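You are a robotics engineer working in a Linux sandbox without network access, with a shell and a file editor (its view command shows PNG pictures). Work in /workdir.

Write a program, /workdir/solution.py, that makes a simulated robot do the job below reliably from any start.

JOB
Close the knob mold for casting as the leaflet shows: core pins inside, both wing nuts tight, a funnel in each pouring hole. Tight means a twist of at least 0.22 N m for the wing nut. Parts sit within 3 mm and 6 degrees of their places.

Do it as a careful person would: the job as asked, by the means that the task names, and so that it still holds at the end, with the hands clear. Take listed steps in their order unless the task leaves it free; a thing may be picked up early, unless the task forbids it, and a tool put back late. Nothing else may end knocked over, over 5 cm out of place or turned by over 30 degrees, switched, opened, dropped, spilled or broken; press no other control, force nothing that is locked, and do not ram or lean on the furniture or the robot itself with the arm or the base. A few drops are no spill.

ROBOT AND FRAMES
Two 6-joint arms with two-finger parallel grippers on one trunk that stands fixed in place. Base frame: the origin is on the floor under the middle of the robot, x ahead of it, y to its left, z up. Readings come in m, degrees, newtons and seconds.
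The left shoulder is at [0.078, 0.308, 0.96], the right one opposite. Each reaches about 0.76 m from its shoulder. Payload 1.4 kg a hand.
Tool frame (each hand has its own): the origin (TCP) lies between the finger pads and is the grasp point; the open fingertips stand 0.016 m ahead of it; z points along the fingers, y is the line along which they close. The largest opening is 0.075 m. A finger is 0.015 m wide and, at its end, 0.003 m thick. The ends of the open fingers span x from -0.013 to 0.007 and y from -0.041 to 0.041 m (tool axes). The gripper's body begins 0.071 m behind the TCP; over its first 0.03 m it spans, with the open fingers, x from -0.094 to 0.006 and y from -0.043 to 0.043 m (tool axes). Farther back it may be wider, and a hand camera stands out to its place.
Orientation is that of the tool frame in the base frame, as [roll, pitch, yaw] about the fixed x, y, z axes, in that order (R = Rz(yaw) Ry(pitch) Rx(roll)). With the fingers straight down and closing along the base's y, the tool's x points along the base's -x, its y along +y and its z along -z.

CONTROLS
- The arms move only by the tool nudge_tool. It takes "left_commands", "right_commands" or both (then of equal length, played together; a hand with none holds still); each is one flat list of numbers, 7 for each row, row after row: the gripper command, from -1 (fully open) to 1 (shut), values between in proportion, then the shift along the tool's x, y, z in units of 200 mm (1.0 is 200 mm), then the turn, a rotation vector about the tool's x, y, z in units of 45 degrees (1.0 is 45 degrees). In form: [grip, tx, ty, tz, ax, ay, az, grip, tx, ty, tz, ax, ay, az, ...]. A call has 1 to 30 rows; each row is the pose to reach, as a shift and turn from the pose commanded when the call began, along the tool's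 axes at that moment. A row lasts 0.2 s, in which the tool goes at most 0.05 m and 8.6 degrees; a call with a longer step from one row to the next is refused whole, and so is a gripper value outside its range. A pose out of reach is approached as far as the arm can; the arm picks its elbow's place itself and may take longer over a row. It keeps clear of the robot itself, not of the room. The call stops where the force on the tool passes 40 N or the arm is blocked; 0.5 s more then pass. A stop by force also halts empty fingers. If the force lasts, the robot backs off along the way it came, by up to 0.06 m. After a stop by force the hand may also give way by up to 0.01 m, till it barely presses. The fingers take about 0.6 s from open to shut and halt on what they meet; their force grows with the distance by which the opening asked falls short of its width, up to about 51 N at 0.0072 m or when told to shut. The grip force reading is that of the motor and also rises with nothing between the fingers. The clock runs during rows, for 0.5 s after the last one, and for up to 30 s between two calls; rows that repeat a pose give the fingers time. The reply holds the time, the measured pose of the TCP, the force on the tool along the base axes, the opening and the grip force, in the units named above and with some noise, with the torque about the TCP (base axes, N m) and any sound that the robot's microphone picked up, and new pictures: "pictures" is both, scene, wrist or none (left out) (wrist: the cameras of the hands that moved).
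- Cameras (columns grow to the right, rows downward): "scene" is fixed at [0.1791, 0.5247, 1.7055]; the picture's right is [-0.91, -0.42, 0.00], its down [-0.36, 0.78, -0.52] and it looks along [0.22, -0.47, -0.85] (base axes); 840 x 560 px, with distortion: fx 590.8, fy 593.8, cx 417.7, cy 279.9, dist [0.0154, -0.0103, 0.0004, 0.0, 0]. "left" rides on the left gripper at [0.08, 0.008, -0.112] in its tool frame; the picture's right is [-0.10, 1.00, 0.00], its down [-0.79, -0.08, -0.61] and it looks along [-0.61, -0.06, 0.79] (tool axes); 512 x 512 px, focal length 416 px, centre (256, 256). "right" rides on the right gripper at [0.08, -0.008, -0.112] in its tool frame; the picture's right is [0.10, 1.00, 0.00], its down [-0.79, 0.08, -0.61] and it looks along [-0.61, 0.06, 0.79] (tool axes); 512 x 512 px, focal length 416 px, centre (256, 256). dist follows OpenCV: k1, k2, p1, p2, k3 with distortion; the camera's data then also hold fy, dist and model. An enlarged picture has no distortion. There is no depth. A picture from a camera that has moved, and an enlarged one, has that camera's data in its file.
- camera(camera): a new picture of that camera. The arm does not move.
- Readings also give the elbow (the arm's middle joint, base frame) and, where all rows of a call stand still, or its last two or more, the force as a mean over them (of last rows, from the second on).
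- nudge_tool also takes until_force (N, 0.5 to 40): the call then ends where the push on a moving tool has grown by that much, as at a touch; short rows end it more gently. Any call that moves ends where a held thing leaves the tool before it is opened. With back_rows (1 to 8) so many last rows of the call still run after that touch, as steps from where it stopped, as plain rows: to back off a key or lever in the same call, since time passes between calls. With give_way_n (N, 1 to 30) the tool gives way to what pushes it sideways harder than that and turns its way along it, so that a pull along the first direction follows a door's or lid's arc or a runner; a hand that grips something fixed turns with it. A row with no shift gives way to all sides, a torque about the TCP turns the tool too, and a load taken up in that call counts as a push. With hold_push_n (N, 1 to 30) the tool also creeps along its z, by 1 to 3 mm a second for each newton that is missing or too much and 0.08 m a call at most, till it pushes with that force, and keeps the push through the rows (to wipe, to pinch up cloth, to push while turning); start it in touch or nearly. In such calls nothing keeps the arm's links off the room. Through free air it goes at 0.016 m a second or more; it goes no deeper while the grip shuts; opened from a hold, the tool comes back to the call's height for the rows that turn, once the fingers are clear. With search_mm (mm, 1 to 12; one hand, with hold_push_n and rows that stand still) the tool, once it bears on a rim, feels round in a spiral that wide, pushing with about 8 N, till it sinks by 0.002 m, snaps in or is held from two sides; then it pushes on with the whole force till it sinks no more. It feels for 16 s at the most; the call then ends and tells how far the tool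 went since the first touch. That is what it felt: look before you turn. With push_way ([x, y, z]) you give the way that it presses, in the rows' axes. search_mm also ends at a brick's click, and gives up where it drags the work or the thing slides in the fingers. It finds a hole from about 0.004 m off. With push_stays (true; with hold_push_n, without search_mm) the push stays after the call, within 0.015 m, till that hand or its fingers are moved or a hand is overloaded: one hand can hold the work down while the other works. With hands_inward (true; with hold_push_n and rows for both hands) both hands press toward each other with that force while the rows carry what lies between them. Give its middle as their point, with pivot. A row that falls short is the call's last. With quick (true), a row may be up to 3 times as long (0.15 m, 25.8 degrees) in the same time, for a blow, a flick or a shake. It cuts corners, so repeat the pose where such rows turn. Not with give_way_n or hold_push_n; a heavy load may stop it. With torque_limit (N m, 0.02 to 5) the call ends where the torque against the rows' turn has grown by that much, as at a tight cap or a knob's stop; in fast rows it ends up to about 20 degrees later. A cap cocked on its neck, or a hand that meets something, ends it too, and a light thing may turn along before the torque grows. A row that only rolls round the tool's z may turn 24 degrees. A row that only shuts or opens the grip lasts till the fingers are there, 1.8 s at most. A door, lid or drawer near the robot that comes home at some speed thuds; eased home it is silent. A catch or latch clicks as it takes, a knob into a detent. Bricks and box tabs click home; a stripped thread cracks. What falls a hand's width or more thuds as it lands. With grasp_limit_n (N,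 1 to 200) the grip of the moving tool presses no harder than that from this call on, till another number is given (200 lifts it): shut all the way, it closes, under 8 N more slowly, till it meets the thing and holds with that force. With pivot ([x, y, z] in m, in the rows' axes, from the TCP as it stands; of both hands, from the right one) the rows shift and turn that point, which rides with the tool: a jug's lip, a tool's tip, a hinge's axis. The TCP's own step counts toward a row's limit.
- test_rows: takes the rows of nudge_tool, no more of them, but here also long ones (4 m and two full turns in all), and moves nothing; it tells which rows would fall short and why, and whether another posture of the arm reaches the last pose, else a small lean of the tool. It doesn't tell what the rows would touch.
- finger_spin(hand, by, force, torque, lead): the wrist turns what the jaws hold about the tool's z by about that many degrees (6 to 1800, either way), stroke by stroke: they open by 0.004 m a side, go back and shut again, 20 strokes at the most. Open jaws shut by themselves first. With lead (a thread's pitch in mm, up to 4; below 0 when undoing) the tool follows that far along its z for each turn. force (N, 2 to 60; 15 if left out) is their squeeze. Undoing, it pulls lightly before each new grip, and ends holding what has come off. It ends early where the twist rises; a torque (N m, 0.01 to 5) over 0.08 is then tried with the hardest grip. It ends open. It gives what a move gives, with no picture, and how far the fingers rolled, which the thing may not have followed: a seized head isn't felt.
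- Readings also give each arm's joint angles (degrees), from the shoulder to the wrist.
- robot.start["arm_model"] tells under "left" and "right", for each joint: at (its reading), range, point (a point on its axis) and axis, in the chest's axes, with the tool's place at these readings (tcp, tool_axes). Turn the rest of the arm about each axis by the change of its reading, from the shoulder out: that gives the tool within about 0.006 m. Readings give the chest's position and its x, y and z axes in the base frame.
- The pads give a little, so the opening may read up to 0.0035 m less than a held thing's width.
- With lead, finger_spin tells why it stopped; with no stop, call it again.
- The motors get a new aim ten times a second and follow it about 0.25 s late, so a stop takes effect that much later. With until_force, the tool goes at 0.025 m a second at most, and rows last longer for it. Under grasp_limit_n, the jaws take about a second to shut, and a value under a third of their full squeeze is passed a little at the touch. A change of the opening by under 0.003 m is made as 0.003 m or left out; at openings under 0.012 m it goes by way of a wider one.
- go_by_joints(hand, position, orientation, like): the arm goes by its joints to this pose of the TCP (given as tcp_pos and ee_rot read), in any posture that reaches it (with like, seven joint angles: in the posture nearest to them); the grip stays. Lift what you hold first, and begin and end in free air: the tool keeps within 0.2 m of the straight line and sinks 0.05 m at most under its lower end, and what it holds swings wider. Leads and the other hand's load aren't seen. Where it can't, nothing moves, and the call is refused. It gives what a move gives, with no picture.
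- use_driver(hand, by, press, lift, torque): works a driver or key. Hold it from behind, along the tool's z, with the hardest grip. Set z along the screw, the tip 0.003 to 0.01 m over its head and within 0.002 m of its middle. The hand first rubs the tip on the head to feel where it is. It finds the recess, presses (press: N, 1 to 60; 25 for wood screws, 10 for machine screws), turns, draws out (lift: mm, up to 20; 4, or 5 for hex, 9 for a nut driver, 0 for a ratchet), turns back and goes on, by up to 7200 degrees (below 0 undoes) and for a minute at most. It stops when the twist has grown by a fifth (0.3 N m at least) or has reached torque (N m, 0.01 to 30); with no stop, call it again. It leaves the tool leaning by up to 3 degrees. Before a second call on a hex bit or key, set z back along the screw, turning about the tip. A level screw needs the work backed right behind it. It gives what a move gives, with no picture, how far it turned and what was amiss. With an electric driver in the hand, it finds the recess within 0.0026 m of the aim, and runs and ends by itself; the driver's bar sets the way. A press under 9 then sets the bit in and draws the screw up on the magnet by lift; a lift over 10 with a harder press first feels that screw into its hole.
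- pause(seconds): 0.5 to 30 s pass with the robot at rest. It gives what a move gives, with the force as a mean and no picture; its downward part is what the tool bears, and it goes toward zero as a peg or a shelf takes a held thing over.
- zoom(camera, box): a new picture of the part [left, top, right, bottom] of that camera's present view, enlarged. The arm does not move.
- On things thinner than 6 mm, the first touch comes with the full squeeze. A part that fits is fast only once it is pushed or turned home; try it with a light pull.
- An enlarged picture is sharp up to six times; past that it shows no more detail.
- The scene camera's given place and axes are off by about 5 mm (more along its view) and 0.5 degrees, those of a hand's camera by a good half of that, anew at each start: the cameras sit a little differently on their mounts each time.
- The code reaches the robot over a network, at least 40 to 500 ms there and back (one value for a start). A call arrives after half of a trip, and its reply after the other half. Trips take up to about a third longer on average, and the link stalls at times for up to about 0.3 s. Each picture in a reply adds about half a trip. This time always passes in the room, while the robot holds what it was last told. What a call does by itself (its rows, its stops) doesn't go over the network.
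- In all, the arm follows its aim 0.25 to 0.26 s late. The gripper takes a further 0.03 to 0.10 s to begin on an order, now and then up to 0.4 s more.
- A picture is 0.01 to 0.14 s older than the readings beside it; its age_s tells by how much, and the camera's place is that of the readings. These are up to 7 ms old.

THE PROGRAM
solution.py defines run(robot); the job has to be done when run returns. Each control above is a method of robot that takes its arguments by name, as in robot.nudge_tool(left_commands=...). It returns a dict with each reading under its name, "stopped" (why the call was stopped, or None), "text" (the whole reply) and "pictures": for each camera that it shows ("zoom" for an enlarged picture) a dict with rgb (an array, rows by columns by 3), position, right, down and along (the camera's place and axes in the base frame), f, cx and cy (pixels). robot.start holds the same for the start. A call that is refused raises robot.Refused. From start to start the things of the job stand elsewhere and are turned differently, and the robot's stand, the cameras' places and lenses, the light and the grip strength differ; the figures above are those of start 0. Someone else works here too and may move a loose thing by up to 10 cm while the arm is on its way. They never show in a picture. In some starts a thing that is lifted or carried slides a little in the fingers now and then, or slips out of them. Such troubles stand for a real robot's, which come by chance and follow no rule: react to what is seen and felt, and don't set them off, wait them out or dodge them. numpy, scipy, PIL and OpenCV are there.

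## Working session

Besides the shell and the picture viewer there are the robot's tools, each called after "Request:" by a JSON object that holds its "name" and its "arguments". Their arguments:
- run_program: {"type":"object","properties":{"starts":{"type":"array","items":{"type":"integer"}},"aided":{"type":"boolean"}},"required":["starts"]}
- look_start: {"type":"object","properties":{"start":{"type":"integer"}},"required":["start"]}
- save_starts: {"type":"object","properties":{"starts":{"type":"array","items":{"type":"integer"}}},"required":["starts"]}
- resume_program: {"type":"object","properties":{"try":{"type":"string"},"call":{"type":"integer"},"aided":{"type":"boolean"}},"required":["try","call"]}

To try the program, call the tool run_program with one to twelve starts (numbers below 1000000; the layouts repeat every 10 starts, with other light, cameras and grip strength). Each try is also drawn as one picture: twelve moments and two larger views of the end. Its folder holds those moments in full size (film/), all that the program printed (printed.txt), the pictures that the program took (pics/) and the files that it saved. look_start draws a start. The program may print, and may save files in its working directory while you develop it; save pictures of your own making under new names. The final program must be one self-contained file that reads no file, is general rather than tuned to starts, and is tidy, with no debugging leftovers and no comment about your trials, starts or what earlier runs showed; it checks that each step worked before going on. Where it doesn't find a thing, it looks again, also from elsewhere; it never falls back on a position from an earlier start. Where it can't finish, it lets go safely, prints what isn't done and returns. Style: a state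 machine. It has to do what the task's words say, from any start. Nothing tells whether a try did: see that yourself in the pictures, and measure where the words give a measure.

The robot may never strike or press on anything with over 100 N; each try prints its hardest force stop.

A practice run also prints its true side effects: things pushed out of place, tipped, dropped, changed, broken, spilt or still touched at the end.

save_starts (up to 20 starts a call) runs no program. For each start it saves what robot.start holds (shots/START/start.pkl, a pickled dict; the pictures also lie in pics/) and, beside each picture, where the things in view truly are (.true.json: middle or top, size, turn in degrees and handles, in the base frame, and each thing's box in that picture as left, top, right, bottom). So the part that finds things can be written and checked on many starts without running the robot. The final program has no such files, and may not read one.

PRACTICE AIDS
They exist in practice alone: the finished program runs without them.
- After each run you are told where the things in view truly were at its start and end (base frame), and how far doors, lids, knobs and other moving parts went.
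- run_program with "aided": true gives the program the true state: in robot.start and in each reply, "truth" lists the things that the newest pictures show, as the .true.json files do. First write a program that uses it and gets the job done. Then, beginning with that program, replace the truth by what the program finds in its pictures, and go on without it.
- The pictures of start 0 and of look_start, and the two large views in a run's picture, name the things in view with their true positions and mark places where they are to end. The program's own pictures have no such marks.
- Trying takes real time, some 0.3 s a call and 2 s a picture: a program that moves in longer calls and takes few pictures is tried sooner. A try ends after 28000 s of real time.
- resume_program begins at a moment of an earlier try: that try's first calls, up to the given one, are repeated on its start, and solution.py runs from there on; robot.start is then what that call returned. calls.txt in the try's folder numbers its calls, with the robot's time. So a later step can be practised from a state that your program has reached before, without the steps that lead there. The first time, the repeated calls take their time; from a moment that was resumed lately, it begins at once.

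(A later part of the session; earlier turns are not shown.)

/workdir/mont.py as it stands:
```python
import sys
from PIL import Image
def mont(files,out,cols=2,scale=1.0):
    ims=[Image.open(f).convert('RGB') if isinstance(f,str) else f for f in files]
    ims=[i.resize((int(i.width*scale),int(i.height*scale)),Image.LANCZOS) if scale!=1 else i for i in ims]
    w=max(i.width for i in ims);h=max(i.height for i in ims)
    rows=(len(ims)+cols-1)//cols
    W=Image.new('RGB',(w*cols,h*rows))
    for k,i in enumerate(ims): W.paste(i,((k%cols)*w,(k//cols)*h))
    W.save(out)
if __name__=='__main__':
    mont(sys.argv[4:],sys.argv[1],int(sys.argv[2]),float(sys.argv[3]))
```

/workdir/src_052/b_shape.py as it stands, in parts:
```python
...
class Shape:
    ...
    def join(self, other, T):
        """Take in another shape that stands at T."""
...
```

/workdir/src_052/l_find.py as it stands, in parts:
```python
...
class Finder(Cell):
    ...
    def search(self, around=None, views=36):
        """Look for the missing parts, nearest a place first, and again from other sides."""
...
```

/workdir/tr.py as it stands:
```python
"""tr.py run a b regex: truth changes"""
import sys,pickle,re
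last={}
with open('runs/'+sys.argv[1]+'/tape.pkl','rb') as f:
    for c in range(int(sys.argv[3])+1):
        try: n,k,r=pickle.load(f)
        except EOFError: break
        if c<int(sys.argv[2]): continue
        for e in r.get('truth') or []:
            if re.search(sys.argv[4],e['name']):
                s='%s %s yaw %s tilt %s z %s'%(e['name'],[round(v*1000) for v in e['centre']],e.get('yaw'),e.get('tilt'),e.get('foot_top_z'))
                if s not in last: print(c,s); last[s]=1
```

View /workdir/v/a.png

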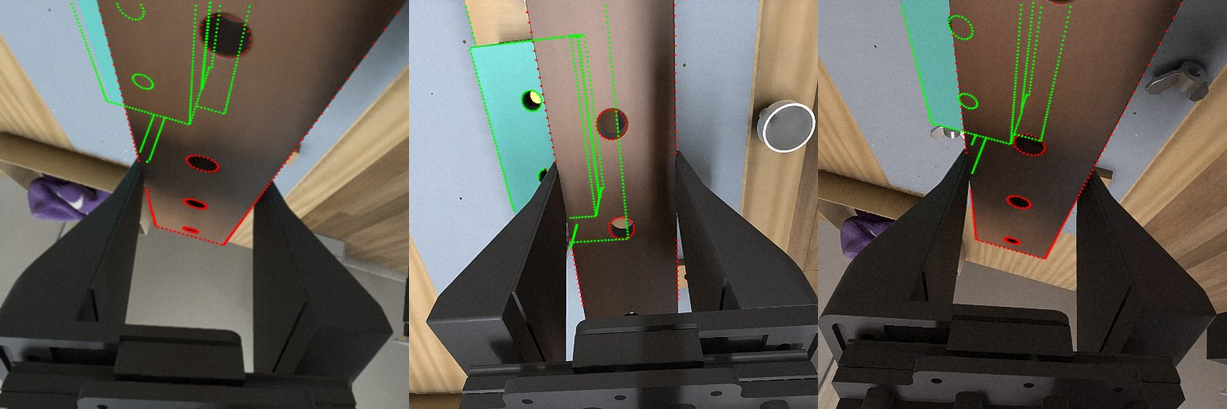

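```bash
cd /workdir && cat devkit.py; ls *.py; awk -F'[][ ]' '$2>=430 && $2<=720' runs/052_start129/log.txt | grep -v "block\|colour\|hover\|level\|>>\|seen\|down \|load\|unrest\|mold 0.[6-9]\|try\|examine" | cut -c1-170 | head -80
```

```text
# ---- development only
import pickle
from PIL import Image
np.set_printoptions(precision=2, suppress=True, linewidth=200)
_T = {'n': 0, 'robot': None, 'calls': 0, 'clock': 0}
def _f(w):
    if isinstance(w, np.ndarray) and w.shape == (6,) and np.abs(w).max() < 3.2 and np.abs(w[:3]).max() < 0.12: return str(np.r_[w[:3] / MM, w[3:] / DEG].round(1))
    if isinstance(w, (float, np.floating)): return '%.3g' % w
    return str(w)
def blame(e):
    import traceback
    return '' if isinstance(e, Setback) else 'BUG ' + ' | '.join(traceback.format_exception(e)[-3:])
def note(*words, when=True):
    if not when: return
    with open('log.txt', 'a') as f: f.write('[%d %.0fs] ' % (_T['calls'], _T['clock']) + ' '.join(' '.join(_f(w) for w in words).split()).replace('[ ', '[') + '\n')
def trace(tag, view, items):
    img = view.rgb.copy()
    for k, (shape, T) in enumerate(items):
        keep = view.screens; view.screens = [s for s in keep if not isinstance(s[0], Thing)]
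        W = apply(T, view.visible(shape, T)[0]); view.screens = keep
        for u, v in view.project(W): cv2.circle(img, (int(u * 16), int(v * 16)), 13, [(255, 0, 0), (0, 255, 0), (255, 255, 0), (0, 0, 255), (255, 0, 255), (0, 255, 255)][k % 6], -1, cv2.LINE_AA, 4)
    _T['n'] += 1
    Image.fromarray(img).save('t%04d_%03d_%s.jpg' % (_T['calls'], _T['n'], tag), quality=88)
class Spy:
    def __init__(s, robot): s.r = robot; s.start = robot.start; s.Refused = robot.Refused; s.truth = robot.start.get('truth'); _T['robot'] = s; record('start', {}, robot.start)
    def __getattr__(s, name):
        def call(**k):
            r = getattr(s.r, name)(**k); _T['calls'] += 1; _T['clock'] = r.get('clock', _T['clock']); s.last = r
            if r.get('truth'): s.truth = r['truth']
            record(name, k, r)
            extra = [l for l in r['text'].split('\n') if not any(l.startswith(p) for p in ('clock', 'left_', 'right_', 'chest', 'head pan', 'left joints', 'right joints', 'stops so far'))] if name not in ('camera', 'zoom') else []
            if r.get('stopped') or extra: note('   <%s>' % name, {a: b for a, b in k.items() if 'commands' not in a}, ' / '.join(extra)[:300])
            return r
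        return call
KN = {'pink mold half': PINK, 'teal mold half': TEAL, 'clamp plate': PLATE, 'core pin': PIN, 'small funnel': FUNNEL, 'wing nut': NUT, 'clamp base': BASE}
def thing_of(e):
    k = KN[e['name']]; T = turn(EZ, e['yaw'] * DEG) @ turn(EX, e['tilt'] * DEG); T[:3, 3] = np.array(e['centre']) - T[:3, :3] @ k.middle; return Thing(k, T)
def from_truth(cell, L):
    b = [e for e in L if 'base' in e['name']][0]['centre']
    cell.board = Thing(BOARD, shift(b[0] + 0.01, b[1], MAT_Z))
    cell.things = [thing_of(e) for e in L if e['name'] in KN] + [cell.board, Thing(LEAFLET, shift(b[0] + 0.22, b[1], TABLE_Z))]
    cell.base = [t for t in cell.things if t.kind is BASE][0]; cell.base.pose[2, 3] = MAT_Z
def truth_of(name):
    return [(np.array(e['centre']) / MM).round(1).tolist() + [e.get('yaw'), e.get('tilt')] for e in _T['robot'].truth if name in e['name']]
def saved_layout():
    import os, re
    return pickle.load(open('/workdir/layouts.pkl', 'rb'))[int(re.search(r'start(\d+)', os.getcwd()).group(1)) % 10]
def record(name, k, r):
    if _T.get('replay'): return
    r = dict(r); r['pictures'] = {c: {**p, 'rgb': cv2.imencode('.png', np.ascontiguousarray(p['rgb']), [cv2.IMWRITE_PNG_COMPRESSION, 1])[1]} for c, p in (r.get('pictures') or {}).items()}
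    with open('tape.pkl', 'ab') as f: pickle.dump((name, k, r), f)
_W = []
def tally(*w):
    if w: _W.extend(w); return
    out = ' '.join(_W); _W.clear(); return out
an1.py
an2.py
an3.py
an4.py
cmdtrail.py
dev.py
devkit.py
dims.py
ed.py
final.py
fitdims.py
lay.py
lay2.py
m1.py
m10.py
m11.py
m2.py
m3.py
m4.py
m4lib.py
m5.py
m6.py
m6lib.py
m7.py
m8.py
m9.py
m9lib.py
main.py
mkset.py
mlib.py
mont.py
off.py
pic.py
plot.py
pnp.py
probe.py
replay.py
sol_044.py
solution.py
sv.py
t.py
texam.py
texam2.py
tfind.py
tfind2.py
tp.py
tplan.py
tplan2.py
tr.py
trb.py
x_sing.py
[448 1012s] SETBACK INSERT the teal mold half does not go in
[453 1024s] relay 1 [-2. 0.2 6.4 0.2 0.3 -0.2] [4.7, -1.1, 6.1]
[457 1028s] spot teal mold half 0.989 263 [0.4 -0.1 3.4 -0. 0.7 -0.2]
[462 1036s] PLACED core pin 1 1 112 [0.3 -0. 0.2 -0.3 -0.5 0. ]
[465 1041s] PLACED core pin 1 1 111 [-1. -0.1 -0.1 0.5 1.5 0. ]
[465 1041s] plan teal mold half left 0.684 True w 0.056 lean put 20.9 part tilt 1.46
[467 1050s] spot teal mold half 0.99 209 [2.8 1. -0.3 -0.2 -0.8 0.4]
[467 1050s] approach [2.6 1.1 -0.3 -0.2 -0.8 0.4] lean 20.2
[471 1055s] straddle False [0.8 -0.3 1.5 -0. -0.1 -0. ] [3.3, -0.6, -0.1]
[472 1057s] closed 0.053 56.3 [-1.5 1.1 0.2 -0. 0.1 0.2]
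[505 1110s] mold 0.574 192 [-0.7 0.1 -0.4 -0. 0. -0.6]
[530 1152s] mold 0.578 193 [-1.1 0. -0.1 0.1 -0. -0.6]
[537 1164s] seat [0. 1.2 1.5 0.1 0. 0.2] [-0.5, 1.7, 2.6]
[542 1172s] PLACED teal mold half 1 0.99 210 [-0. -0.8 -0. 0. 0. -0.1]
[544 1178s] PLACED teal mold half 2 0.988 500 [0. -0.9 -0.2 0. 0. -0.1]
[544 1178s] plan clamp plate right 0.658 True w 0.05 lean put 19.7 part tilt 0.437
[547 1191s] spot clamp plate 0.951 182 [-0.9 0.8 -2.2 -0.5 0.6 -0. ]
[547 1191s] approach [-0.8 0.9 -2.2 -0.5 0.6 -0. ] lean 20
[549 1194s] straddle False [-0.1 -1.1 -0.8 -0. -0.1 -0.1] [-2.4, -1.1, 0.4]
[550 1196s] closed 0.0492 56.5 [-1.1 -1.2 -2.3 -0. 0.1 -0.1]
[555 1204s] mold 1 122 [-5. -0. -2.2 0.3 0.5 -0. ]
[558 1209s] mold 1 36 [0.7 0. 0.1 0. 0. -0. ]
[560 1212s] mold 1 36 [0. 0. 0. 0. 0. -0.]
[562 1216s] mold 1 36 [0.3 0. 0. -0. 0. 0.1]
[564 1219s] mold 1 34 [-0.5 -0. -0. -0. -0. 0. ]
[566 1222s] mold 1 35 [0.4 0. 0. 0. 0. -0.1]
[568 1227s] seat [0.7 0.4 5.7 0.1 -0.2 0.1] [2.3, 1.4, 5.2]
[573 1236s] PLACED clamp plate 1 0.99 208 [-0.5 -0.7 -0. -0. -0. 0. ]
[575 1242s] PLACED clamp plate 2 0.972 422 [-0.5 -0.9 0.1 -0. 0. -0.1]
[575 1242s] plan wing nut right 13.5 False w 0.045 lean put 45 part tilt 30
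[577 1264s] spot wing nut 0.774 266 [2. 3.3 -4.2 -12.1 18.1 0. ]
[577 1264s] settle 0.774 0.613 [1.5 -2.8 4.9 -0.6 3.5 1. ]
[577 1264s] approach [3.6 0.6 0.6 0.4 0.2 0.9] lean 16.3
[580 1270s] straddle True [-0.4 1.3 4.9 0.1 -0.1 0.2] [-1.1, 0.7, 4.3]
[581 1271s] closed 0.0116 56.4 [1.1 2.3 2.4 0.4 -0.8 -0. ]
[581 1271s] ODD grasp
[582 1273s] SETBACK TAKE there is no way on with the wing nut
[587 1294s] relay 0.25 [0.1 -1.9 -0.7 -0.2 0.4 -0. ] [-2.4, -1.6, 4.5]
[591 1297s] spot wing nut 0.698 214 [5.4 13.3 3.3 118.5 -125.9 -44.3]
[591 1297s] settle 0.698 0.709 [0.6 -1.5 2.3 -0.5 3.2 1.1]
[591 1297s] plan wing nut right 18.2 False w 0.045 lean put 3 part tilt 117
[593 1317s] spot wing nut 0.799 195 [-2.6 0.2 -5.3 -10. 2.5 5.7]
[593 1317s] settle 0.799 0.509 [3.8 -2.2 9.5 -7.2 4. 4.5]
[593 1317s] approach [1.6 -2.1 5. -2.2 -3.4 1. ] lean 4.23
[595 1321s] straddle False [0.6 0.7 0.3 -0.2 0.2 -0.1] [1.8, 1.1, 0.2]
[596 1323s] closed 0.0118 56.1 [2. 0.1 3.2 -0.6 -0.9 -0.2]
[596 1323s] ODD grasp
[597 1324s] SETBACK TAKE there is no way on with the wing nut
[602 1342s] relay 0.25 [0.7 0.2 -0.1 0.1 -0.1 -0. ] [-4.4, -6.5, 4.7]
[606 1345s] spot wing nut 0.726 264 [1.9 17. -8.6 140.4 -75.3 -40.3]
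[606 1345s] settle 0.726 0.703 [0.6 -1.5 3.1 -1. 0.2 -0.3]
[606 1345s] plan wing nut right 18.2 False w 0.045 lean put 45 part tilt 30
[608 1361s] spot wing nut 0.816 128 [-2.6 0.5 -3.5 1.6 -1.4 -0.3]
[608 1361s] settle 0.816 0.667 [2.1 -0.9 2.8 -0.7 0.3 1.1]
[608 1361s] approach [-0.4 -0.2 -0.6 -0.2 -0.7 0.8] lean 15.2
[611 1366s] straddle True [-1. -2. -1.3 -0. 0.1 0.3] [0.4, 0.8, 3.9]
[612 1367s] closed 0.0414 56.2 [-0.8 -2. -2.8 0. -0. 0.2]
[617 1376s] relay 0.5 [0.3 0.2 4.5 -0.5 0.3 0. ] [-2.0, -4.7, 5.1]
[621 1380s] spot wing nut 0.843 251 [0.6 -1.5 1.8 0.6 -2.9 -0.3]
[621 1380s] plan wing nut left 0.0223 True w 0.017 lean put 4.76 part tilt 0.241
[626 1400s] spot wing nut 0.871 218 [2.4 0.5 2. -0.9 3.3 0. ]
[626 1400s] approach [3.1 0.7 2. -0.9 3.3 0. ] lean 5.47
[631 1407s] straddle True [0.2 0.8 1.4 0.2 -0.2 -0. ] [-0.2, 0.0, 4.9]
[632 1408s] closed 0.0158 55.9 [0.9 -0.7 1.3 -0.3 -0.4 -0.1]
[640 1421s] stud 0.889 81 [0.1 0. -0. 0. -0. -0. ]
[643 1427s] gauge [5.6 2.5 2.1 -0.5 -0.3 0. ] [1.5, 0.1, 4.4]
[654 1444s] seat [-0.7 0.3 -0.9 -0.4 -0.1 0.1] [3.8, -1.3, 6.8]
[659 1447s] PLACED wing nut 1 0.841 220 [0. -0.2 -0.8 0.2 -0.2 -0.9]
[662 1451s] nut 0.807 [81.9, 0.2, 83.7] 83.5 [82.0, -0.1, 84.0] -121
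[665 1459s] stroke 1 [-0.05, 0.04, 0.04] None
[668 1469s] stroke 2 [-0.08, 0.07, 0.1] None
[671 1478s] stroke 3 [-0.08, 0.01, 0.08] None
[674 1487s] stroke 4 [-0.11, -0.01, 0.07] None
[677 1496s] stroke 5 [-0.09, 0.03, 0.09] None
[680 1505s] stroke 6 [-0.03, 0.06, 0.11] None
[683 1507s] nut 0.783 [82.0, 0.5, 79.8] 80.1 [81.9, -0.0, 79.7] -178
[683 1507s] plan wing nut left 12.7 False w 0.045 lean put 25 part tilt 30
[685 1527s] spot wing nut 0.673 223 [11.8 2.5 1.9 -10.6 1.3 1.3]
[685 1527s] settle 0.673 0.643 [2.5 -0.2 -1.7 0.6 -0.2 -0.1]
[685 1527s] approach [14.3 2. 0.2 -0. -0.1 1. ] lean 33.3
```

```bash
cd /workdir && awk -F'[][ ]' '$2>=335 && $2<=448' runs/052_start129/log.txt | grep -v "block\|colour\|level\|>>" | cut -c1-130 | head -75; python3 tr.py 052_start129 300 450 'teal mold|pink|pin' | cut -c1-90 | head -40
```

```text
[339 771s] mold 0.701 1227 [0.4 1.7 0.9 -0.1 -0.6 -0.1]
[339 771s] PLACED core pin 1 0.935 104 [-0.9 0.2 0.3 0.9 1.2 0. ]
[339 771s] plan teal mold half left 0.000186 True w 0.056 lean put 0.346 part tilt 0.346
[341 777s] spot teal mold half 0.994 263 [1.1 0.4 1.5 0.2 0.8 0. ]
[341 777s] approach [1.3 0.3 1.5 0.2 0.8 0. ] lean 0.935
[345 783s] straddle False [-2.6 -1.6 -1.7 0.1 0.7 -0.4] [2.8, -0.3, 1.4]
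[346 784s] closed 0.053 55.8 [-5. -0.4 -3.6 0.4 1.2 -0.4]
[348 786s] load 0.979 215 1.61 [1.7 -0. -0. -0.1 -0. 0. ]
[351 796s] mold 0.945 413 [1.9 -2.4 -2.9 -0.3 -1.7 0. ]
[354 801s] mold 0.673 142 [-1.1 -0.3 -0.7 -0.1 0.1 0.6]
[354 801s] hover [1.1 -0.7 9.9 0.1 -0.4 -0.8]
[356 804s] mold 0.71 87 [-0.1 -0.6 -0.2 0. 0. -0.3]
[356 804s] hover [-0.8 2.4 8.5 -0.3 -0.1 0.3]
[358 807s] mold 0.795 121 [0.4 -0.2 -0.2 -0.1 0.1 0.2]
[358 807s] hover [0.5 -0. 10.4 -0. 0.1 0.1]
[359 811s] down [2.1 -0.9 7.9 -0. -0.3 -0.2] [0.9, -0.7, 3.3]
[360 811s] mold 0.694 143 [-0.3 0.1 -0.3 -0.1 0.1 0.1]
[360 811s] seen [2.3 -1.1 8.2 0.4 -0.5 -0.2]
[362 814s] mold 0.724 143 [0.2 -0.2 -0.2 -0.1 0. -0.1]
[362 814s] hover [1.2 -0.7 9.6 0.1 -0. -0. ]
[363 817s] down [2.7 -2.1 8.5 -0.2 -0.7 -0.1] [-0.5, -1.2, 4.7]
[364 817s] mold 0.711 144 [0.1 0.4 -0.4 -0.1 0.1 -0. ]
[364 817s] seen [2.5 -2.6 9. 0. -0.7 -0. ]
[366 820s] mold 0.75 121 [0. -0.5 -0.1 -0.1 0. -0.4]
[366 820s] hover [-1.1 0.4 8.7 0.2 0.1 0.3]
[367 824s] down [2. -1.6 9.1 0.1 -0.7 -0.1] [1.5, -2.1, 4.2]
[368 824s] mold 0.672 143 [-0.3 0.1 -0.2 -0.1 0. 0.2]
[368 824s] seen [2.3 -1.7 9.4 0.4 -0.9 -0.2]
[370 827s] mold 0.802 120 [-0. -0.4 -0. 0.1 0. 0. ]
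[370 827s] hover [-0.2 1.2 9.4 -0.4 -0.2 -0.1]
[371 830s] down [2.6 -0.7 9.1 0.3 -0.7 -0.1] [1.3, -2.3, 3.6]
[372 830s] mold 0.667 144 [0.3 0.4 -0.1 -0.1 0. -0.1]
[372 830s] seen [2.3 -1.2 9.2 0.5 -0.6 0. ]
[376 836s] mold 0.937 413 [0.6 0.8 2.7 0.5 -0.5 -0.3]
[379 841s] mold 0.759 121 [-1.1 -0.2 -0.3 0.1 0.1 0.6]
[379 841s] hover [-0.7 0.8 9. 0. -0.1 -0.4]
[381 844s] mold 0.741 125 [0.2 -0.2 -0.1 0. 0.1 -0. ]
[381 844s] hover [-2.4 -0.6 7.7 -0.2 0. -0.1]
[383 848s] mold 0.817 121 [-0.4 0.2 -0.1 0.1 0.1 -0. ]
[383 848s] hover [0.8 0.6 7.7 0.1 0.2 -0.1]
[384 851s] down [-1.2 0.4 2.6 0.2 -0.2 -0.1] [1.4, -1.3, -0.2]
[385 851s] load 0.72 230 2.05 [0.7 0.5 -4.3 0. -0.6 -0.1]
[385 851s] mold 0.732 82 [-0.4 -0.2 0. 0. -0. -0.3]
[385 851s] seen [-0.6 1.4 6.9 -0.4 -0.2 0.4]
[387 855s] load 0.726 240 0.29 [0.3 -0.2 -0.6 0.4 0.3 0. ]
[387 855s] mold 0.725 111 [0.7 0.1 0.2 0.1 0. 0.1]
[387 855s] hover [-0.5 0.8 9.1 0.4 0.4 0. ]
[388 861s] down [4.4 -1.7 11.4 -0.3 -0.9 -0.1] [3.0, -3.0, 6.7]
[389 861s] load 0.734 241 0.334 [-0. 0.3 -0. -0.9 -0. -0. ]
[389 861s] mold 0.731 117 [-0.8 0.6 0.7 0. 0. -0.1]
[389 861s] seen [5.4 -2.2 10.8 -0.4 -1.8 0. ]
[391 866s] load 0.697 238 0.601 [-0.2 0.5 -0.7 -0.9 -0.5 -0.2]
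[391 866s] mold 0.774 113 [-0.3 -0.1 0.7 0.1 0. 0. ]
[391 866s] hover [0.7 -0.3 9.2 -0.9 -1.3 0.2]
[392 872s] down [1.5 0.8 5.6 -0.4 -0. 0. ] [1.3, -1.9, 3.8]
[393 872s] load 0.68 239 0.0998 [-0. -0.1 0.2 0.1 -0. 0. ]
[393 872s] mold 0.938 79 [-0. -0.3 -0. -0. -0. -0. ]
[393 872s] seen [1.5 1. 5.4 -0.4 0.1 0. ]
[395 877s] load 0.736 239 0.694 [0.1 -0.7 0.5 1.7 0.4 0.1]
[395 877s] mold 0.893 82 [0.1 0.4 0.6 0. -0. -0. ]
[395 877s] hover [0.2 2. 8.7 0.3 1.7 0.1]
[396 882s] down [2.5 -2.5 9.6 -0.4 -0.2 -0.1] [2.1, -1.8, 5.0]
[397 882s] load 0.732 239 0.385 [-0.1 0.3 -0.3 -0.9 -0.3 -0. ]
[397 882s] mold 0.758 135 [-0.2 -0.1 -0.5 -0.1 0. -0.1]
[397 882s] seen [3.1 -2.5 10.3 -0.6 -1.2 0. ]
[401 890s] load 0.706 239 0.0799 [0. -0. 0.1 0.1 0. 0.1]
[404 897s] load 0.71 240 0.163 [0.1 -0. 0.1 -0.1 0.2 0.1]
[404 897s] mold 0.782 112 [-1.1 0.1 0.1 0.1 0. 0.2]
[404 897s] hover [1.2 1.1 9.4 0.1 -0.1 -0.4]
[406 903s] load 0.701 239 0.205 [-0. -0.1 -0.2 0.3 -0.1 -0.1]
[406 903s] mold 0.719 126 [-0.2 0.4 0.6 -0. -0. -0. ]
[406 903s] hover [1.4 -3.8 11.3 -0.1 0.2 0.2]
[408 908s] load 0.73 243 0.407 [0.2 0.3 -0. -1. 0.1 0.1]
[408 908s] mold 0.76 113 [-0. -0.2 0.4 0. 0. -0.1]
[408 908s] hover [0.9 0. 8.5 0. -1.2 0.2]
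300 pink mold half [425, 36, 780] yaw 90.0 tilt 0 z [0.766, 0.795]
300 teal mold half [568, 155, 765] yaw 90.0 tilt 0 z [0.751, 0.779]
300 core pin [425, 60, 789] yaw 106.0 tilt 0 z [0.774, 0.804]
300 core pin [507, 148, 766] yaw -50.0 tilt 0 z [0.751, 0.781]
304 core pin [512, 145, 768] yaw -48.0 tilt 3 z [0.753, 0.783]
305 core pin [510, 146, 816] yaw -48.0 tilt 2 z [0.801, 0.831]
306 core pin [511, 146, 817] yaw -48.0 tilt 2 z [0.802, 0.833]
307 core pin [408, 46, 863] yaw 97.0 tilt 9 z [0.847, 0.879]
308 core pin [421, 11, 846] yaw 134.0 tilt 3 z [0.831, 0.862]
309 core pin [423, 13, 834] yaw 133.0 tilt 2 z [0.819, 0.849]
311 core pin [423, 13, 834] yaw 134.0 tilt 2 z [0.819, 0.849]
312 core pin [424, 12, 804] yaw 133.0 tilt 2 z [0.789, 0.819]
313 core pin [424, 12, 803] yaw 133.0 tilt 2 z [0.788, 0.819]
315 core pin [425, 9, 805] yaw 133.0 tilt 1 z [0.79, 0.821]
317 core pin [425, 9, 805] yaw 133.0 tilt 1 z [0.79, 0.82]
318 core pin [426, 11, 806] yaw 134.0 tilt 1 z [0.791, 0.821]
321 core pin [426, 9, 799] yaw 134.0 tilt 2 z [0.784, 0.814]
324 core pin [426, 11, 801] yaw 134.0 tilt 1 z [0.786, 0.817]
325 core pin [426, 11, 801] yaw 134.0 tilt 1 z [0.786, 0.816]
327 core pin [427, 10, 799] yaw 134.0 tilt 2 z [0.783, 0.814]
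330 pink mold half [425, 35, 780] yaw 90.0 tilt 0 z [0.766, 0.795]
330 core pin [426, 11, 802] yaw 134.0 tilt 2 z [0.787, 0.817]
333 core pin [425, 11, 792] yaw 134.0 tilt 2 z [0.777, 0.808]
334 core pin [425, 11, 789] yaw 133.0 tilt 2 z [0.774, 0.804]
336 pink mold half [424, 35, 780] yaw 90.0 tilt 0 z [0.766, 0.795]
336 core pin [424, 60, 789] yaw 106.0 tilt 0 z [0.774, 0.804]
336 core pin [424, 11, 789] yaw 133.0 tilt 0 z [0.774, 0.804]
346 teal mold half [563, 155, 765] yaw 91.0 tilt 0 z [0.751, 0.779]
347 teal mold half [557, 157, 800] yaw 91.0 tilt 2 z [0.785, 0.816]
349 teal mold half [373, 39, 895] yaw -90.0 tilt 1 z [0.88, 0.91]
350 teal mold half [375, 37, 892] yaw -90.0 tilt 1 z [0.877, 0.907]
352 teal mold half [423, 32, 834] yaw -90.0 tilt 2 z [0.818, 0.849]
353 teal mold half [426, 34, 812] yaw -90.0 tilt 2 z [0.796, 0.827]
355 teal mold half [424, 37, 810] yaw -89.0 tilt 2 z [0.795, 0.826]
357 teal mold half [426, 35, 812] yaw -89.0 tilt 2 z [0.797, 0.827]
358 teal mold half [426, 35, 811] yaw -89.0 tilt 2 z [0.796, 0.826]
359 teal mold half [427, 34, 810] yaw -90.0 tilt 2 z [0.795, 0.825]
361 teal mold half [426, 34, 811] yaw -90.0 tilt 2 z [0.795, 0.826]
362 teal mold half [426, 34, 810] yaw -90.0 tilt 2 z [0.795, 0.826]
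363 teal mold half [428, 32, 810] yaw -90.0 tilt 2 z [0.794, 0.826]
```

```bash
cd /workdir && awk -F'[][ ]' '$2>=520 && $2<=760' runs/052_start122/log.txt | grep -v "block\|colour\|level\|>>\|stroke\|mold 0.[7-9]" | cut -c1-130 | head -100
```

```text
[520 1383s] straddle True [-0. 0. -2.1 0.1 -0.1 -0.1] [-0.4, -0.4, 3.2]
[521 1385s] closed 0.0425 57.3 [0.1 -0.3 -2. -0.1 -0.1 -0.1]
[523 1387s] load 0.731 234 1.85 [-0.8 -0.3 5.5 -0.8 3.3 0.6]
[527 1400s] relay 0 [1.5 -2.1 3.2 -0.5 -0.6 -0.1] [-1.0, 1.9, 2.6]
[531 1404s] spot wing nut 0.873 209 [-0.7 -0.6 4.3 -2.8 -2.5 -0.4]
[531 1404s] plan wing nut right 1.63 True w 0.017 lean put 24.8 part tilt 0.328
[536 1423s] spot wing nut 0.752 204 [-0.7 3.8 -4.1 4. -4.5 -178.1]
[536 1423s] approach [-0.2 3.2 -4.1 2.6 2.5 1.8] lean 24.8
[540 1430s] straddle True [1.3 -0. -1.6 0.1 -0.3 0.1] [-2.1, -1.3, 1.5]
[541 1431s] closed 0.0155 57.2 [0.5 -0.4 -1.8 -0. -0.1 0.1]
[543 1433s] load 0.666 177 1.28 [0.8 0.1 1. 0.1 -0.3 0.9]
[548 1442s] stud 0.845 71 [0.4 -0.2 -0. -0. 0. 0. ]
[551 1449s] gauge [0.1 6.1 4.4 0.3 -0.5 -0.1] [1.5, -0.5, 3.0]
[554 1454s] hover [0.8 -1.4 4.9 -0.1 0. -0.1]
[557 1458s] hover [-1.3 2.5 8. -0.1 0.2 0.2]
[560 1462s] hover [-0.5 -0.1 9.8 0.2 -0.2 0.2]
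[561 1466s] down [3.8 1.6 3.3 0.4 -0.6 0.1] [1.5, 0.4, 3.6]
[563 1466s] seen [3.6 1.4 4.2 0.4 -0.6 0.1]
[566 1471s] hover [1.8 1.7 9.3 0.2 -0.3 0. ]
[567 1475s] down [2.7 0.8 3.7 0.3 -0.3 -0.1] [-0.9, -0.4, 4.7]
[569 1475s] load 0.745 176 0.104 [-0.4 -0.1 0.6 0.2 0. -0.4]
[569 1475s] seen [2.5 0.4 4.4 0.3 -0.4 -0.1]
[572 1481s] hover [-0.1 -0.4 2.7 -0.1 0.3 -0.1]
[573 1485s] down [3.2 -1.4 2.9 0.1 -0.2 -0.2] [2.4, 0.7, 5.2]
[575 1485s] seen [3. -1.7 4.2 0.1 -0.2 -0.2]
[578 1489s] hover [1.8 0.1 6.2 0.2 -0.1 0. ]
[579 1494s] down [1.2 -0.3 3.2 0.2 0. -0.1] [3.3, 0.2, 5.0]
[581 1494s] seen [1.2 -1. 3.8 0.2 -0.1 -0.1]
[587 1501s] stud 0.859 71 [0.4 0.1 -0. -0. -0. -0. ]
[590 1509s] hover [-1.2 -0.2 0.2 -0.3 0.6 0. ]
[593 1513s] mold 0.134 882 [0.3 -0.1 -0. -0. 0.1 -0.1]
[593 1513s] hover [9.4 5.4 10.7 0.2 -0.6 -0.1]
[596 1518s] hover [-1.5 0.7 3.2 -0.3 0.3 -0.2]
[597 1523s] down [0.8 2. 2.5 0.3 -0.4 0.1] [1.7, -0.6, 1.6]
[599 1523s] seen [1.1 2.2 3.7 0.3 -0.4 0.1]
[602 1527s] hover [-1.2 1.3 8.2 0.2 -0.3 0.3]
[603 1531s] down [2.3 0.4 4.8 0.3 -0.5 -0. ] [0.6, 0.2, 1.6]
[605 1531s] seen [2.4 0.5 3.9 0.3 -0.5 -0. ]
[608 1536s] hover [2.7 0.1 13.7 0.3 -0.5 -0. ]
[609 1540s] down [1.1 2.1 3.7 0.2 -0.3 -0. ] [2.5, 1.2, 5.0]
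[611 1540s] seen [1.2 1.7 4.1 0.2 -0.3 -0. ]
[614 1544s] hover [1. -1.4 8.5 0.1 -0.1 -0. ]
[615 1548s] down [1.4 -1.1 3.9 0.3 -0.3 -0.1] [0.7, 0.5, 1.8]
[617 1548s] seen [1.4 -0.9 4.1 0.3 -0.3 -0.1]
[623 1556s] stud 0.871 70 [-0.8 0.1 0. -0. -0. 0. ]
[626 1563s] hover [1.7 0.9 10.3 -0. 0. 0. ]
[629 1567s] hover [1.1 0.7 6.1 0.1 -0.2 -0. ]
[632 1571s] hover [-1.2 -1. 8.6 -0.1 0.1 0. ]
[633 1576s] down [3.1 -0.3 3.8 0. -0.2 -0.2] [2.9, 1.2, 4.4]
[635 1576s] seen [3.3 -0.5 4.2 0. -0.2 -0.2]
[638 1580s] hover [-0.4 -1.1 8.4 -0. -0.1 -0.1]
[639 1584s] down [0.3 0.9 4.1 0.2 -0.4 -0. ] [2.7, 1.6, 7.5]
[641 1584s] seen [0.2 1. 4.2 0.2 -0.4 -0. ]
[644 1589s] hover [0.4 -1.5 4.3 0.2 -0. -0.1]
[645 1593s] down [2.9 1. 4. 0.3 -0.5 -0. ] [-0.7, -0.4, 4.8]
[647 1593s] seen [3.1 0.9 4.2 0.2 -0.5 -0. ]
[650 1598s] hover [-0.8 0.6 7.3 0.1 0.1 0.2]
[651 1602s] down [0.5 3. 4.2 0.1 -0.6 -0. ] [4.0, 1.5, 6.8]
[653 1602s] seen [0.4 2.9 4.2 0.1 -0.5 -0. ]
[658 1610s] load 0.743 181 0.441 [-4. 0.3 5.5 0.2 -2.2 0.5]
[659 1610s] stud 0.886 70 [0.2 -0. -0. -0. -0. 0. ]
[662 1618s] load 0.743 178 0.206 [0.1 0.3 0. -0.5 0.5 0.3]
[662 1618s] hover [-0.2 1.4 6.4 -0.1 0.1 0.1]
[665 1624s] hover [-0.2 0.1 7.8 0.1 -0.1 -0.3]
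[666 1628s] down [1.7 0.2 3.1 0.5 -0.7 -0.1] [4.5, 2.2, 6.3]
[668 1628s] seen [2.5 -0.1 4.2 0.4 -0.8 -0.1]
[671 1632s] hover [-0.8 -0.8 2.1 -0. 0.5 -0.2]
[672 1637s] down [1.7 -0.6 3.3 0.2 -0.3 -0.1] [0.9, 0.7, 3.2]
[674 1637s] seen [2. -1.1 4.2 0.1 -0.5 -0.1]
[677 1641s] load 0.743 178 0.246 [-1.7 0.4 2.4 -0.5 -0. 0.6]
[677 1641s] hover [-1.2 -2. 4.8 -0. -0. 0. ]
[678 1647s] down [1.3 1.3 3.3 0.3 -0.5 0.1] [-2.5, -1.6, 0.4]
[680 1647s] seen [1.2 1.5 4.2 0.3 -0.6 0.1]
[683 1651s] hover [0.9 0.1 10.6 0.2 -0.1 0. ]
[684 1656s] down [2.5 -1.4 2.9 -0. -0.2 -0.2] [-1.2, -2.0, 3.8]
[686 1656s] seen [2.9 -1.4 4.2 -0. -0.3 -0.2]
[687 1659s] SETBACK INSERT the wing nut does not go in
[691 1669s] relay 0 [1.2 1.3 -4.3 0.1 -0.1 0. ] [0.1, 0.2, 2.0]
[695 1672s] spot wing nut 0.793 201 [-1.4 2.9 -5.8 2.6 0.7 -1. ]
[702 1693s] nut 0.819 [81.4, -0.6, 79.3] 80.4 [81.9, 0.3, 79.3] 14.5
[702 1693s] plan wing nut right 1.67 True w 0.017 lean put 24.9 part tilt 0.348
[706 1709s] spot wing nut 0.827 217 [0.3 -2.5 4.6 -4.4 -2.3 0.7]
[706 1709s] approach [-0.2 -1.6 4.6 -4.4 -2.3 0.7] lean 27.3
[709 1714s] straddle True [0.2 -0.6 -1.5 -0.1 0.2 -0. ] [0.1, -0.9, 1.4]
[710 1716s] closed 0.0155 56.9 [0. -1.6 -1.4 -0.4 0.2 0. ]
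[712 1717s] load 0.818 166 1.2 [-2.7 0.3 0.3 -1.5 -7.2 0.7]
[717 1724s] stud 0.939 33 [-0.1 -0.3 0. 0. -0. -0. ]
[720 1731s] gauge [-3.1 -5.3 5. 0. -0.9 0.1] [0.7, 0.6, 2.7]
[723 1735s] load 0.752 173 0.873 [2.7 -0. -1.4 0.1 8.3 -0.8]
[723 1735s] hover [-0.5 -2.9 5.8 -4.9 -6.4 0.9]
[726 1740s] load 0.756 166 0.951 [-1.3 -0. -0.9 -0.1 -9.3 0.8]
[726 1740s] hover [-3.7 0.5 6.9 5.2 7.8 -0.8]
[729 1746s] hover [-0.9 1.3 7.1 -0.1 -0. 0.2]
[730 1750s] down [-1.5 0.1 2. 0. -0.6 -0.1] [-4.2, -4.7, 1.3]
[732 1750s] seen [-0.3 0.4 3.1 -0.2 -0.4 -0.1]
[735 1754s] load 0.747 166 0.145 [-0.7 0.1 1. -0. 0.2 -0.6]
[735 1754s] hover [-2.1 0.4 6.7 -0. -0. 0.1]
[736 1760s] down [3.9 1.4 6.6 0.2 -1. 0.1] [1.8, 2.8, 3.5]
[738 1760s] load 0.758 171 0.88 [1. -0. 1.1 0.3 8.5 -0.8]
[738 1760s] seen [5.3 0.5 6.5 -4.4 -8.2 0.8]
```

```bash
cd /workdir && cat > /tmp/ins.py <<'E'
import re,glob,sys,collections
out=collections.defaultdict(list)
for f in sorted(glob.glob('runs/0%s_start*/log.txt'%sys.argv[1])):
    kind=None;n=0
    for l in open(f):
        m=re.search(r'\] plan (.*?) (left|right)',l)
        if m: kind=m[1]
        if '>> INSERT' in l: n=0
        if '] down ' in l: n+=1
        if '] seat ' in l: out[kind].append(str(n))
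        if 'does not go in' in l: out[kind].append('X')
for k,v in out.items(): print(k,' '.join(v))
E
python3 /tmp/ins.py '52'; python3 /tmp/ins.py '49';python3 /tmp/ins.py '50'
```

```text
pink mold half 1 2 1 1 1 3 1 1 2 1
core pin 7 1 10 2 2 2 1 1 1 1 1 1 2 1 1 1 1 1 7 3
teal mold half 5 5 3 1 1 1 1 1 1 X 10
clamp plate 1 1 1 1 2 2 1 1 1 2
wing nut 1 3 1 2 2 X 10 1 1 1 3 3 1 1 1 1 1 1 1 1 1
funnel 3 1 1 2 1 1 1 5 1 1 1 2 1 1 1 1 1 16 1 1
pink mold half 1 1 2 1 1 1 1 1 1 2
core pin 2 X 1 1 2 1 2 2 2 1 4 1 1 1 1 1 5 1 1 1 2
teal mold half 3 1 1 2 3 2 1 1 1 1
clamp plate 1 1 1 2 1 1 1 1 2 1 4
wing nut 2 2 1 6 1 2 2 1 1 1 1 1 1 1 1 1 1 2 1 2
funnel 1 1 2 1 1 4 1 3 1 1 1 8 1 1 1 1 2 2 1 2
pink mold half 7 7 2 1 1 1 3 1 1 1 1
core pin 1 5 1 1 5 1 1 1 2 2 2 7 1 1 1 1 1 1 2 2
teal mold half 7 4 1 X 1 6 1 1 1 2
clamp plate 1 1 1 3 1 1 1 1 1
wing nut 2 9 2 2 1 1 2 1 2 1 1 1 1 1 2 13 X 10
funnel 2 2 1 4 1 1 1 1 1 1 4 1 2 1
```

```bash
cd /workdir && f(){ awk -F'[][ ]' -v a=$2 -v b=$3 '$2>=a && $2<=b' runs/052_start$1/log.txt | grep -v "block\|colour\|level\|>>\|stroke" | cut -c1-150; echo; }; f 121 128 160; f 121 247 257;  f 120 1053 1063; f 122 1138 1148; f 125 588 596; f 128 168 176; f 125 262 270
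```

```text
[131 355s] spot core pin 0.892 147 [1.5 -0.1 -0.5 0.2 0.1 0.1]
[131 355s] approach [1.5 -0.2 -0.5 0.2 0.1 0. ] lean 19.6
[133 358s] straddle False [-0.7 0.2 1.2 0. 0.4 -0.3] [4.0, 0.4, 0.9]
[134 358s] closed 0.0105 58.7 [-2.7 0.6 -4. 0.2 0.7 0.1]
[136 360s] load 0.93 62 1.12 [-0.1 -0.6 -1.5 0.3 0.4 -0.1]
[136 360s] SETBACK TAKE there is no way on with the core pin
[141 368s] relay 0 [-1.6 -0.4 0.1 0.2 0. -0.1] [3.7, -0.3, 3.6]
[145 371s] spot core pin 0.927 146 [0.5 0.3 0.7 0.3 -0.1 -0. ]
[145 371s] plan core pin left 1.13 True w 0.012 lean put 15.2 part tilt 0.222
[148 380s] spot core pin 0.946 143 [-0.8 3.5 0.2 -0.5 0.2 -0.1]
[148 380s] approach [-0.8 3.6 0.2 -0.5 0.2 -0. ] lean 15.2
[151 383s] straddle False [0.4 0.9 -0.2 -0. -0. 0.1] [-6.6, -0.8, 1.7]
[152 384s] closed 0.0104 59.0 [0.8 0.7 0.4 -0.3 -0.2 0.2]
[158 392s] mold 0.952 640 [-1.8 -2. -0.6 -0.1 0.4 -0.5]

[247 481s] PLACED core pin 1 0.949 111 [0.4 0.4 -0.1 0.8 -0.1 0. ]
[247 481s] plan core pin left 1.99 True w 0.012 lean put 35 part tilt 0.489
[249 489s] spot core pin 0.866 145 [2.8 3.7 2.1 0.5 0. -0.2]
[249 489s] approach [2.8 3.5 2.1 0.5 0. -0. ] lean 34.6
[252 492s] straddle False [-0.7 -1.2 0.1 -0.3 0.2 -0.1] [8.4, -1.1, -1.0]
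[253 493s] closed 0.0107 58.9 [-0.8 -0.7 -0.2 -0.4 0.1 -0.1]
[255 495s] load 0.848 87 1.75 [-0.4 -0.7 -2.6 0.8 -0.7 -0.6]
[255 495s] SETBACK TAKE there is no way on with the core pin

[1053 1863s] spot funnel 0.948 278 [1.2 -1. 0.7 -0.3 0.4 0.4]
[1053 1863s] approach [1.4 -0.9 0.7 -0.3 0.4 0. ] lean 29.4
[1055 1865s] straddle False [-1.1 0.6 0.6 -0. -0.1 0. ] [0.5, -1.5, 1.5]
[1056 1867s] closed 0.0327 51.4 [-1.3 0.4 -0.7 0. -0. -0.2]
[1062 1874s] mold 0.535 707 [0.1 3.8 4. -1.1 -0.2 -0.5]
[1062 1874s] SETBACK INSERT the mold is not where it was

[1138 2595s] load 0.674 137 3.37 [5.8 -0.3 -6. 0.8 22.9 -1. ]
[1138 2595s] mold 0.76 794 [-0.7 -4.4 2.8 -0.3 -0.8 -0.2]
[1141 2601s] mold 0.636 436 [0.4 1.1 0.5 0.4 -0.2 0.2]
[1141 2601s] hover [-0.8 -0.7 16.8 -0.2 0.3 0.3]
[1144 2606s] load 0.767 197 3.71 [-7.1 0.2 7.6 -4.9 -23. -2.5]
[1144 2606s] mold 0.478 461 [-0.5 -0.1 0.3 -0.1 0.1 0.4]
[1144 2606s] mold 0.575 408 [-4.3 -29.7 0.3 0.4 -0.6 -0.7]
[1144 2606s] hover [9.4 40.3 24.1 21. -7.8 4.8]
[1147 2613s] load 0.674 234 0.615 [1.5 0.4 -1.9 -0.2 0.5 0.2]
[1147 2613s] mold 0.529 662 [1.2 0.7 -1.6 -0.1 -0.3 1.1]
[1147 2613s] mold 0.487 784 [2.2 -0.4 -3.4 -0.4 -0. 1.9]
[1147 2613s] SETBACK INSERT the mold is not where it was

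[589 1439s] mold 0.712 595 [0.1 0.2 1.2 -0.1 0.1 0.1]
[589 1439s] nut 0.845 [80.9, -0.5, 77.0] 77.3 [81.2, -0.2, 76.8] 14.5
[589 1439s] tighten left False 193 -2.53 -0.06/0/14/0 0.14/1/14/3 0.13/0/14/5 0.13/1/11/6 0.17/1/13/8 0.12/0/14/9 0.13/0/14/10 0.08/0/15/12 0.13/0/15/
[592 1444s] nut 0.702 [-82.2, 0.2, 77.5] 77 [-82.4, -0.7, 78.2] -6.64
[595 1454s] engage [1.8 -4. 5.8 -0.5 -0.8 -0.3]
[595 1454s] SETBACK TIGHTEN the fingers did not get round a wing nut

[168 356s] spot core pin 0.764 152 [-1.5 1.2 -1.2 2. 90.3 3.5]
[168 356s] settle 0.764 0.779 [0. 0.5 -0.6 0.3 0. 0.1]
[168 356s] plan core pin left 3.46 True w 0.012 lean put 49.8 part tilt 0.294
[170 361s] spot core pin 0.797 137 [1.3 -0.1 0. -7.2 -0.2 -0.8]
[170 361s] settle 0.797 0.792 [-0.1 0. 0.6 0.1 -0. -0. ]
[170 361s] approach [1.4 -0.1 -1.2 -7.1 -0. -0.8] lean 43.1
[175 368s] straddle True [2.5 0.5 10.4 -0.3 -0.6 0.3] [-4.0, -0.2, 7.9]
[175 368s] SETBACK TAKE the fingers did not get to the core pin
[176 369s] plan core pin left 6.01 True w 0.012 lean put 54.8 part tilt 0.294

[264 615s] spot wing nut 0.809 248 [0.4 2.7 -1.9 1.8 1.1 0.3]
[264 615s] settle 0.809 0.817 [-0. -0.1 2. -0.6 0.6 0.4]
[264 615s] approach [0.3 2.8 -0.2 1. 1.8 0.8] lean 33.3
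[265 618s] <nudge_tool> {} right hand out of reach, approached as far as the arm can: row 1 (row 1: joint 4 at its end (1 is at the shoulder); short b
[269 622s] straddle True [-0.2 0.3 8.7 -0. 0.4 -0.2] [-5.8, -1.2, 7.5]
[269 622s] SETBACK TAKE the fingers did not get to the wing nut
[270 624s] <nudge_tool> {} right hand out of reach, approached as far as the arm can: row 2 (row 2: joint 4 at its end (1 is at the shoulder); short b
[270 624s] plan wing nut right 17.4 False w 0.045 lean put 3 part tilt 117
```

```bash
cd /workdir && ls runs/052_start122/t11[34]* runs/052_start120/t106[02]*; python3 mont.py v/a.png 3 0.9 runs/052_start120/t1062*look.jpg runs/052_start122/t1141*look.jpg runs/052_start122/t1144*look.jpg; awk -F'[][ ]' '$2>=1120 && $2<=1140' runs/052_start122/log.txt | cut -c1-150; python3 tr.py 052_start122 1130 1148 'funnel|plate' | cut -c1-100
```

```text
runs/052_start120/t1062_203_look.jpg
runs/052_start122/t1134_242_load.jpg
runs/052_start122/t1138_243_look.jpg
runs/052_start122/t1141_244_look.jpg
runs/052_start122/t1144_245_look.jpg
runs/052_start122/t1147_246_look.jpg
[1120 2559s] seat [-1.1 -0.2 -1. -0.1 -0.1 0.1] [2.6, 1.1, 6.2]
[1125 2563s] PLACED funnel 1 0.995 217 [-0.7 0.5 0.9 -0.8 -0.9 -0. ]
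[1125 2563s] colour funnel 0
[1125 2563s] >> CHOOSE
[1125 2563s] plan funnel right 2.48 True w 0.034 lean put 39.2 part tilt 1.34
[1125 2563s] >> TAKE
[1128 2575s] spot funnel 0.778 297 [-1.7 1.6 -1.4 0.2 1.1 -0.6]
[1128 2575s] settle 0.778 0.778 [0. 0. 0. 0. -0. -0.]
[1128 2575s] approach [-1.7 1.6 -1.5 0.2 -0. -0.2] lean 29.4
[1131 2581s] straddle False [-0.6 1. -0.1 0.1 -0. 0.2] [0.7, 0.0, -1.9]
[1132 2583s] closed 0.0322 57.4 [-0.1 0.8 0.1 0.2 -0.1 0.1]
[1134 2584s] load 0.7 237 0.683 [0.7 -0.3 -2.5 0.5 1.1 -0.4]
[1134 2584s] >> INSERT
[1138 2595s] load 0.674 137 3.37 [5.8 -0.3 -6. 0.8 22.9 -1. ]
[1138 2595s] mold 0.76 794 [-0.7 -4.4 2.8 -0.3 -0.8 -0.2]
1130 clamp plate [516, 82, 823] yaw -95.0 tilt 0 z [0.818, 0.828]
1130 small funnel [518, 105, 833] yaw -139.0 tilt 0 z [0.811, 0.856]
1130 small funnel [442, -89, 763] yaw -56.0 tilt 69 z [0.736, 0.791]
1132 small funnel [441, -89, 764] yaw -58.0 tilt 70 z [0.737, 0.791]
1133 small funnel [445, -88, 818] yaw -57.0 tilt 70 z [0.791, 0.844]
1135 small funnel [510, 56, 888] yaw 82.0 tilt 2 z [0.865, 0.911]
1136 small funnel [514, 56, 884] yaw 82.0 tilt 1 z [0.861, 0.907]
1139 small funnel [512, 51, 855] yaw 83.0 tilt 22 z [0.826, 0.883]
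1141 small funnel [512, 51, 854] yaw 83.0 tilt 22 z [0.826, 0.883]
1142 small funnel [514, 52, 859] yaw 83.0 tilt 22 z [0.831, 0.888]
1143 small funnel [513, 52, 859] yaw 83.0 tilt 22 z [0.831, 0.888]
1144 small funnel [513, 53, 859] yaw 83.0 tilt 22 z [0.831, 0.887]
1145 small funnel [507, 22, 859] yaw 77.0 tilt 0 z [0.836, 0.882]
1148 small funnel [507, 22, 859] yaw 77.0 tilt 0 z [0.836, 0.881]
```

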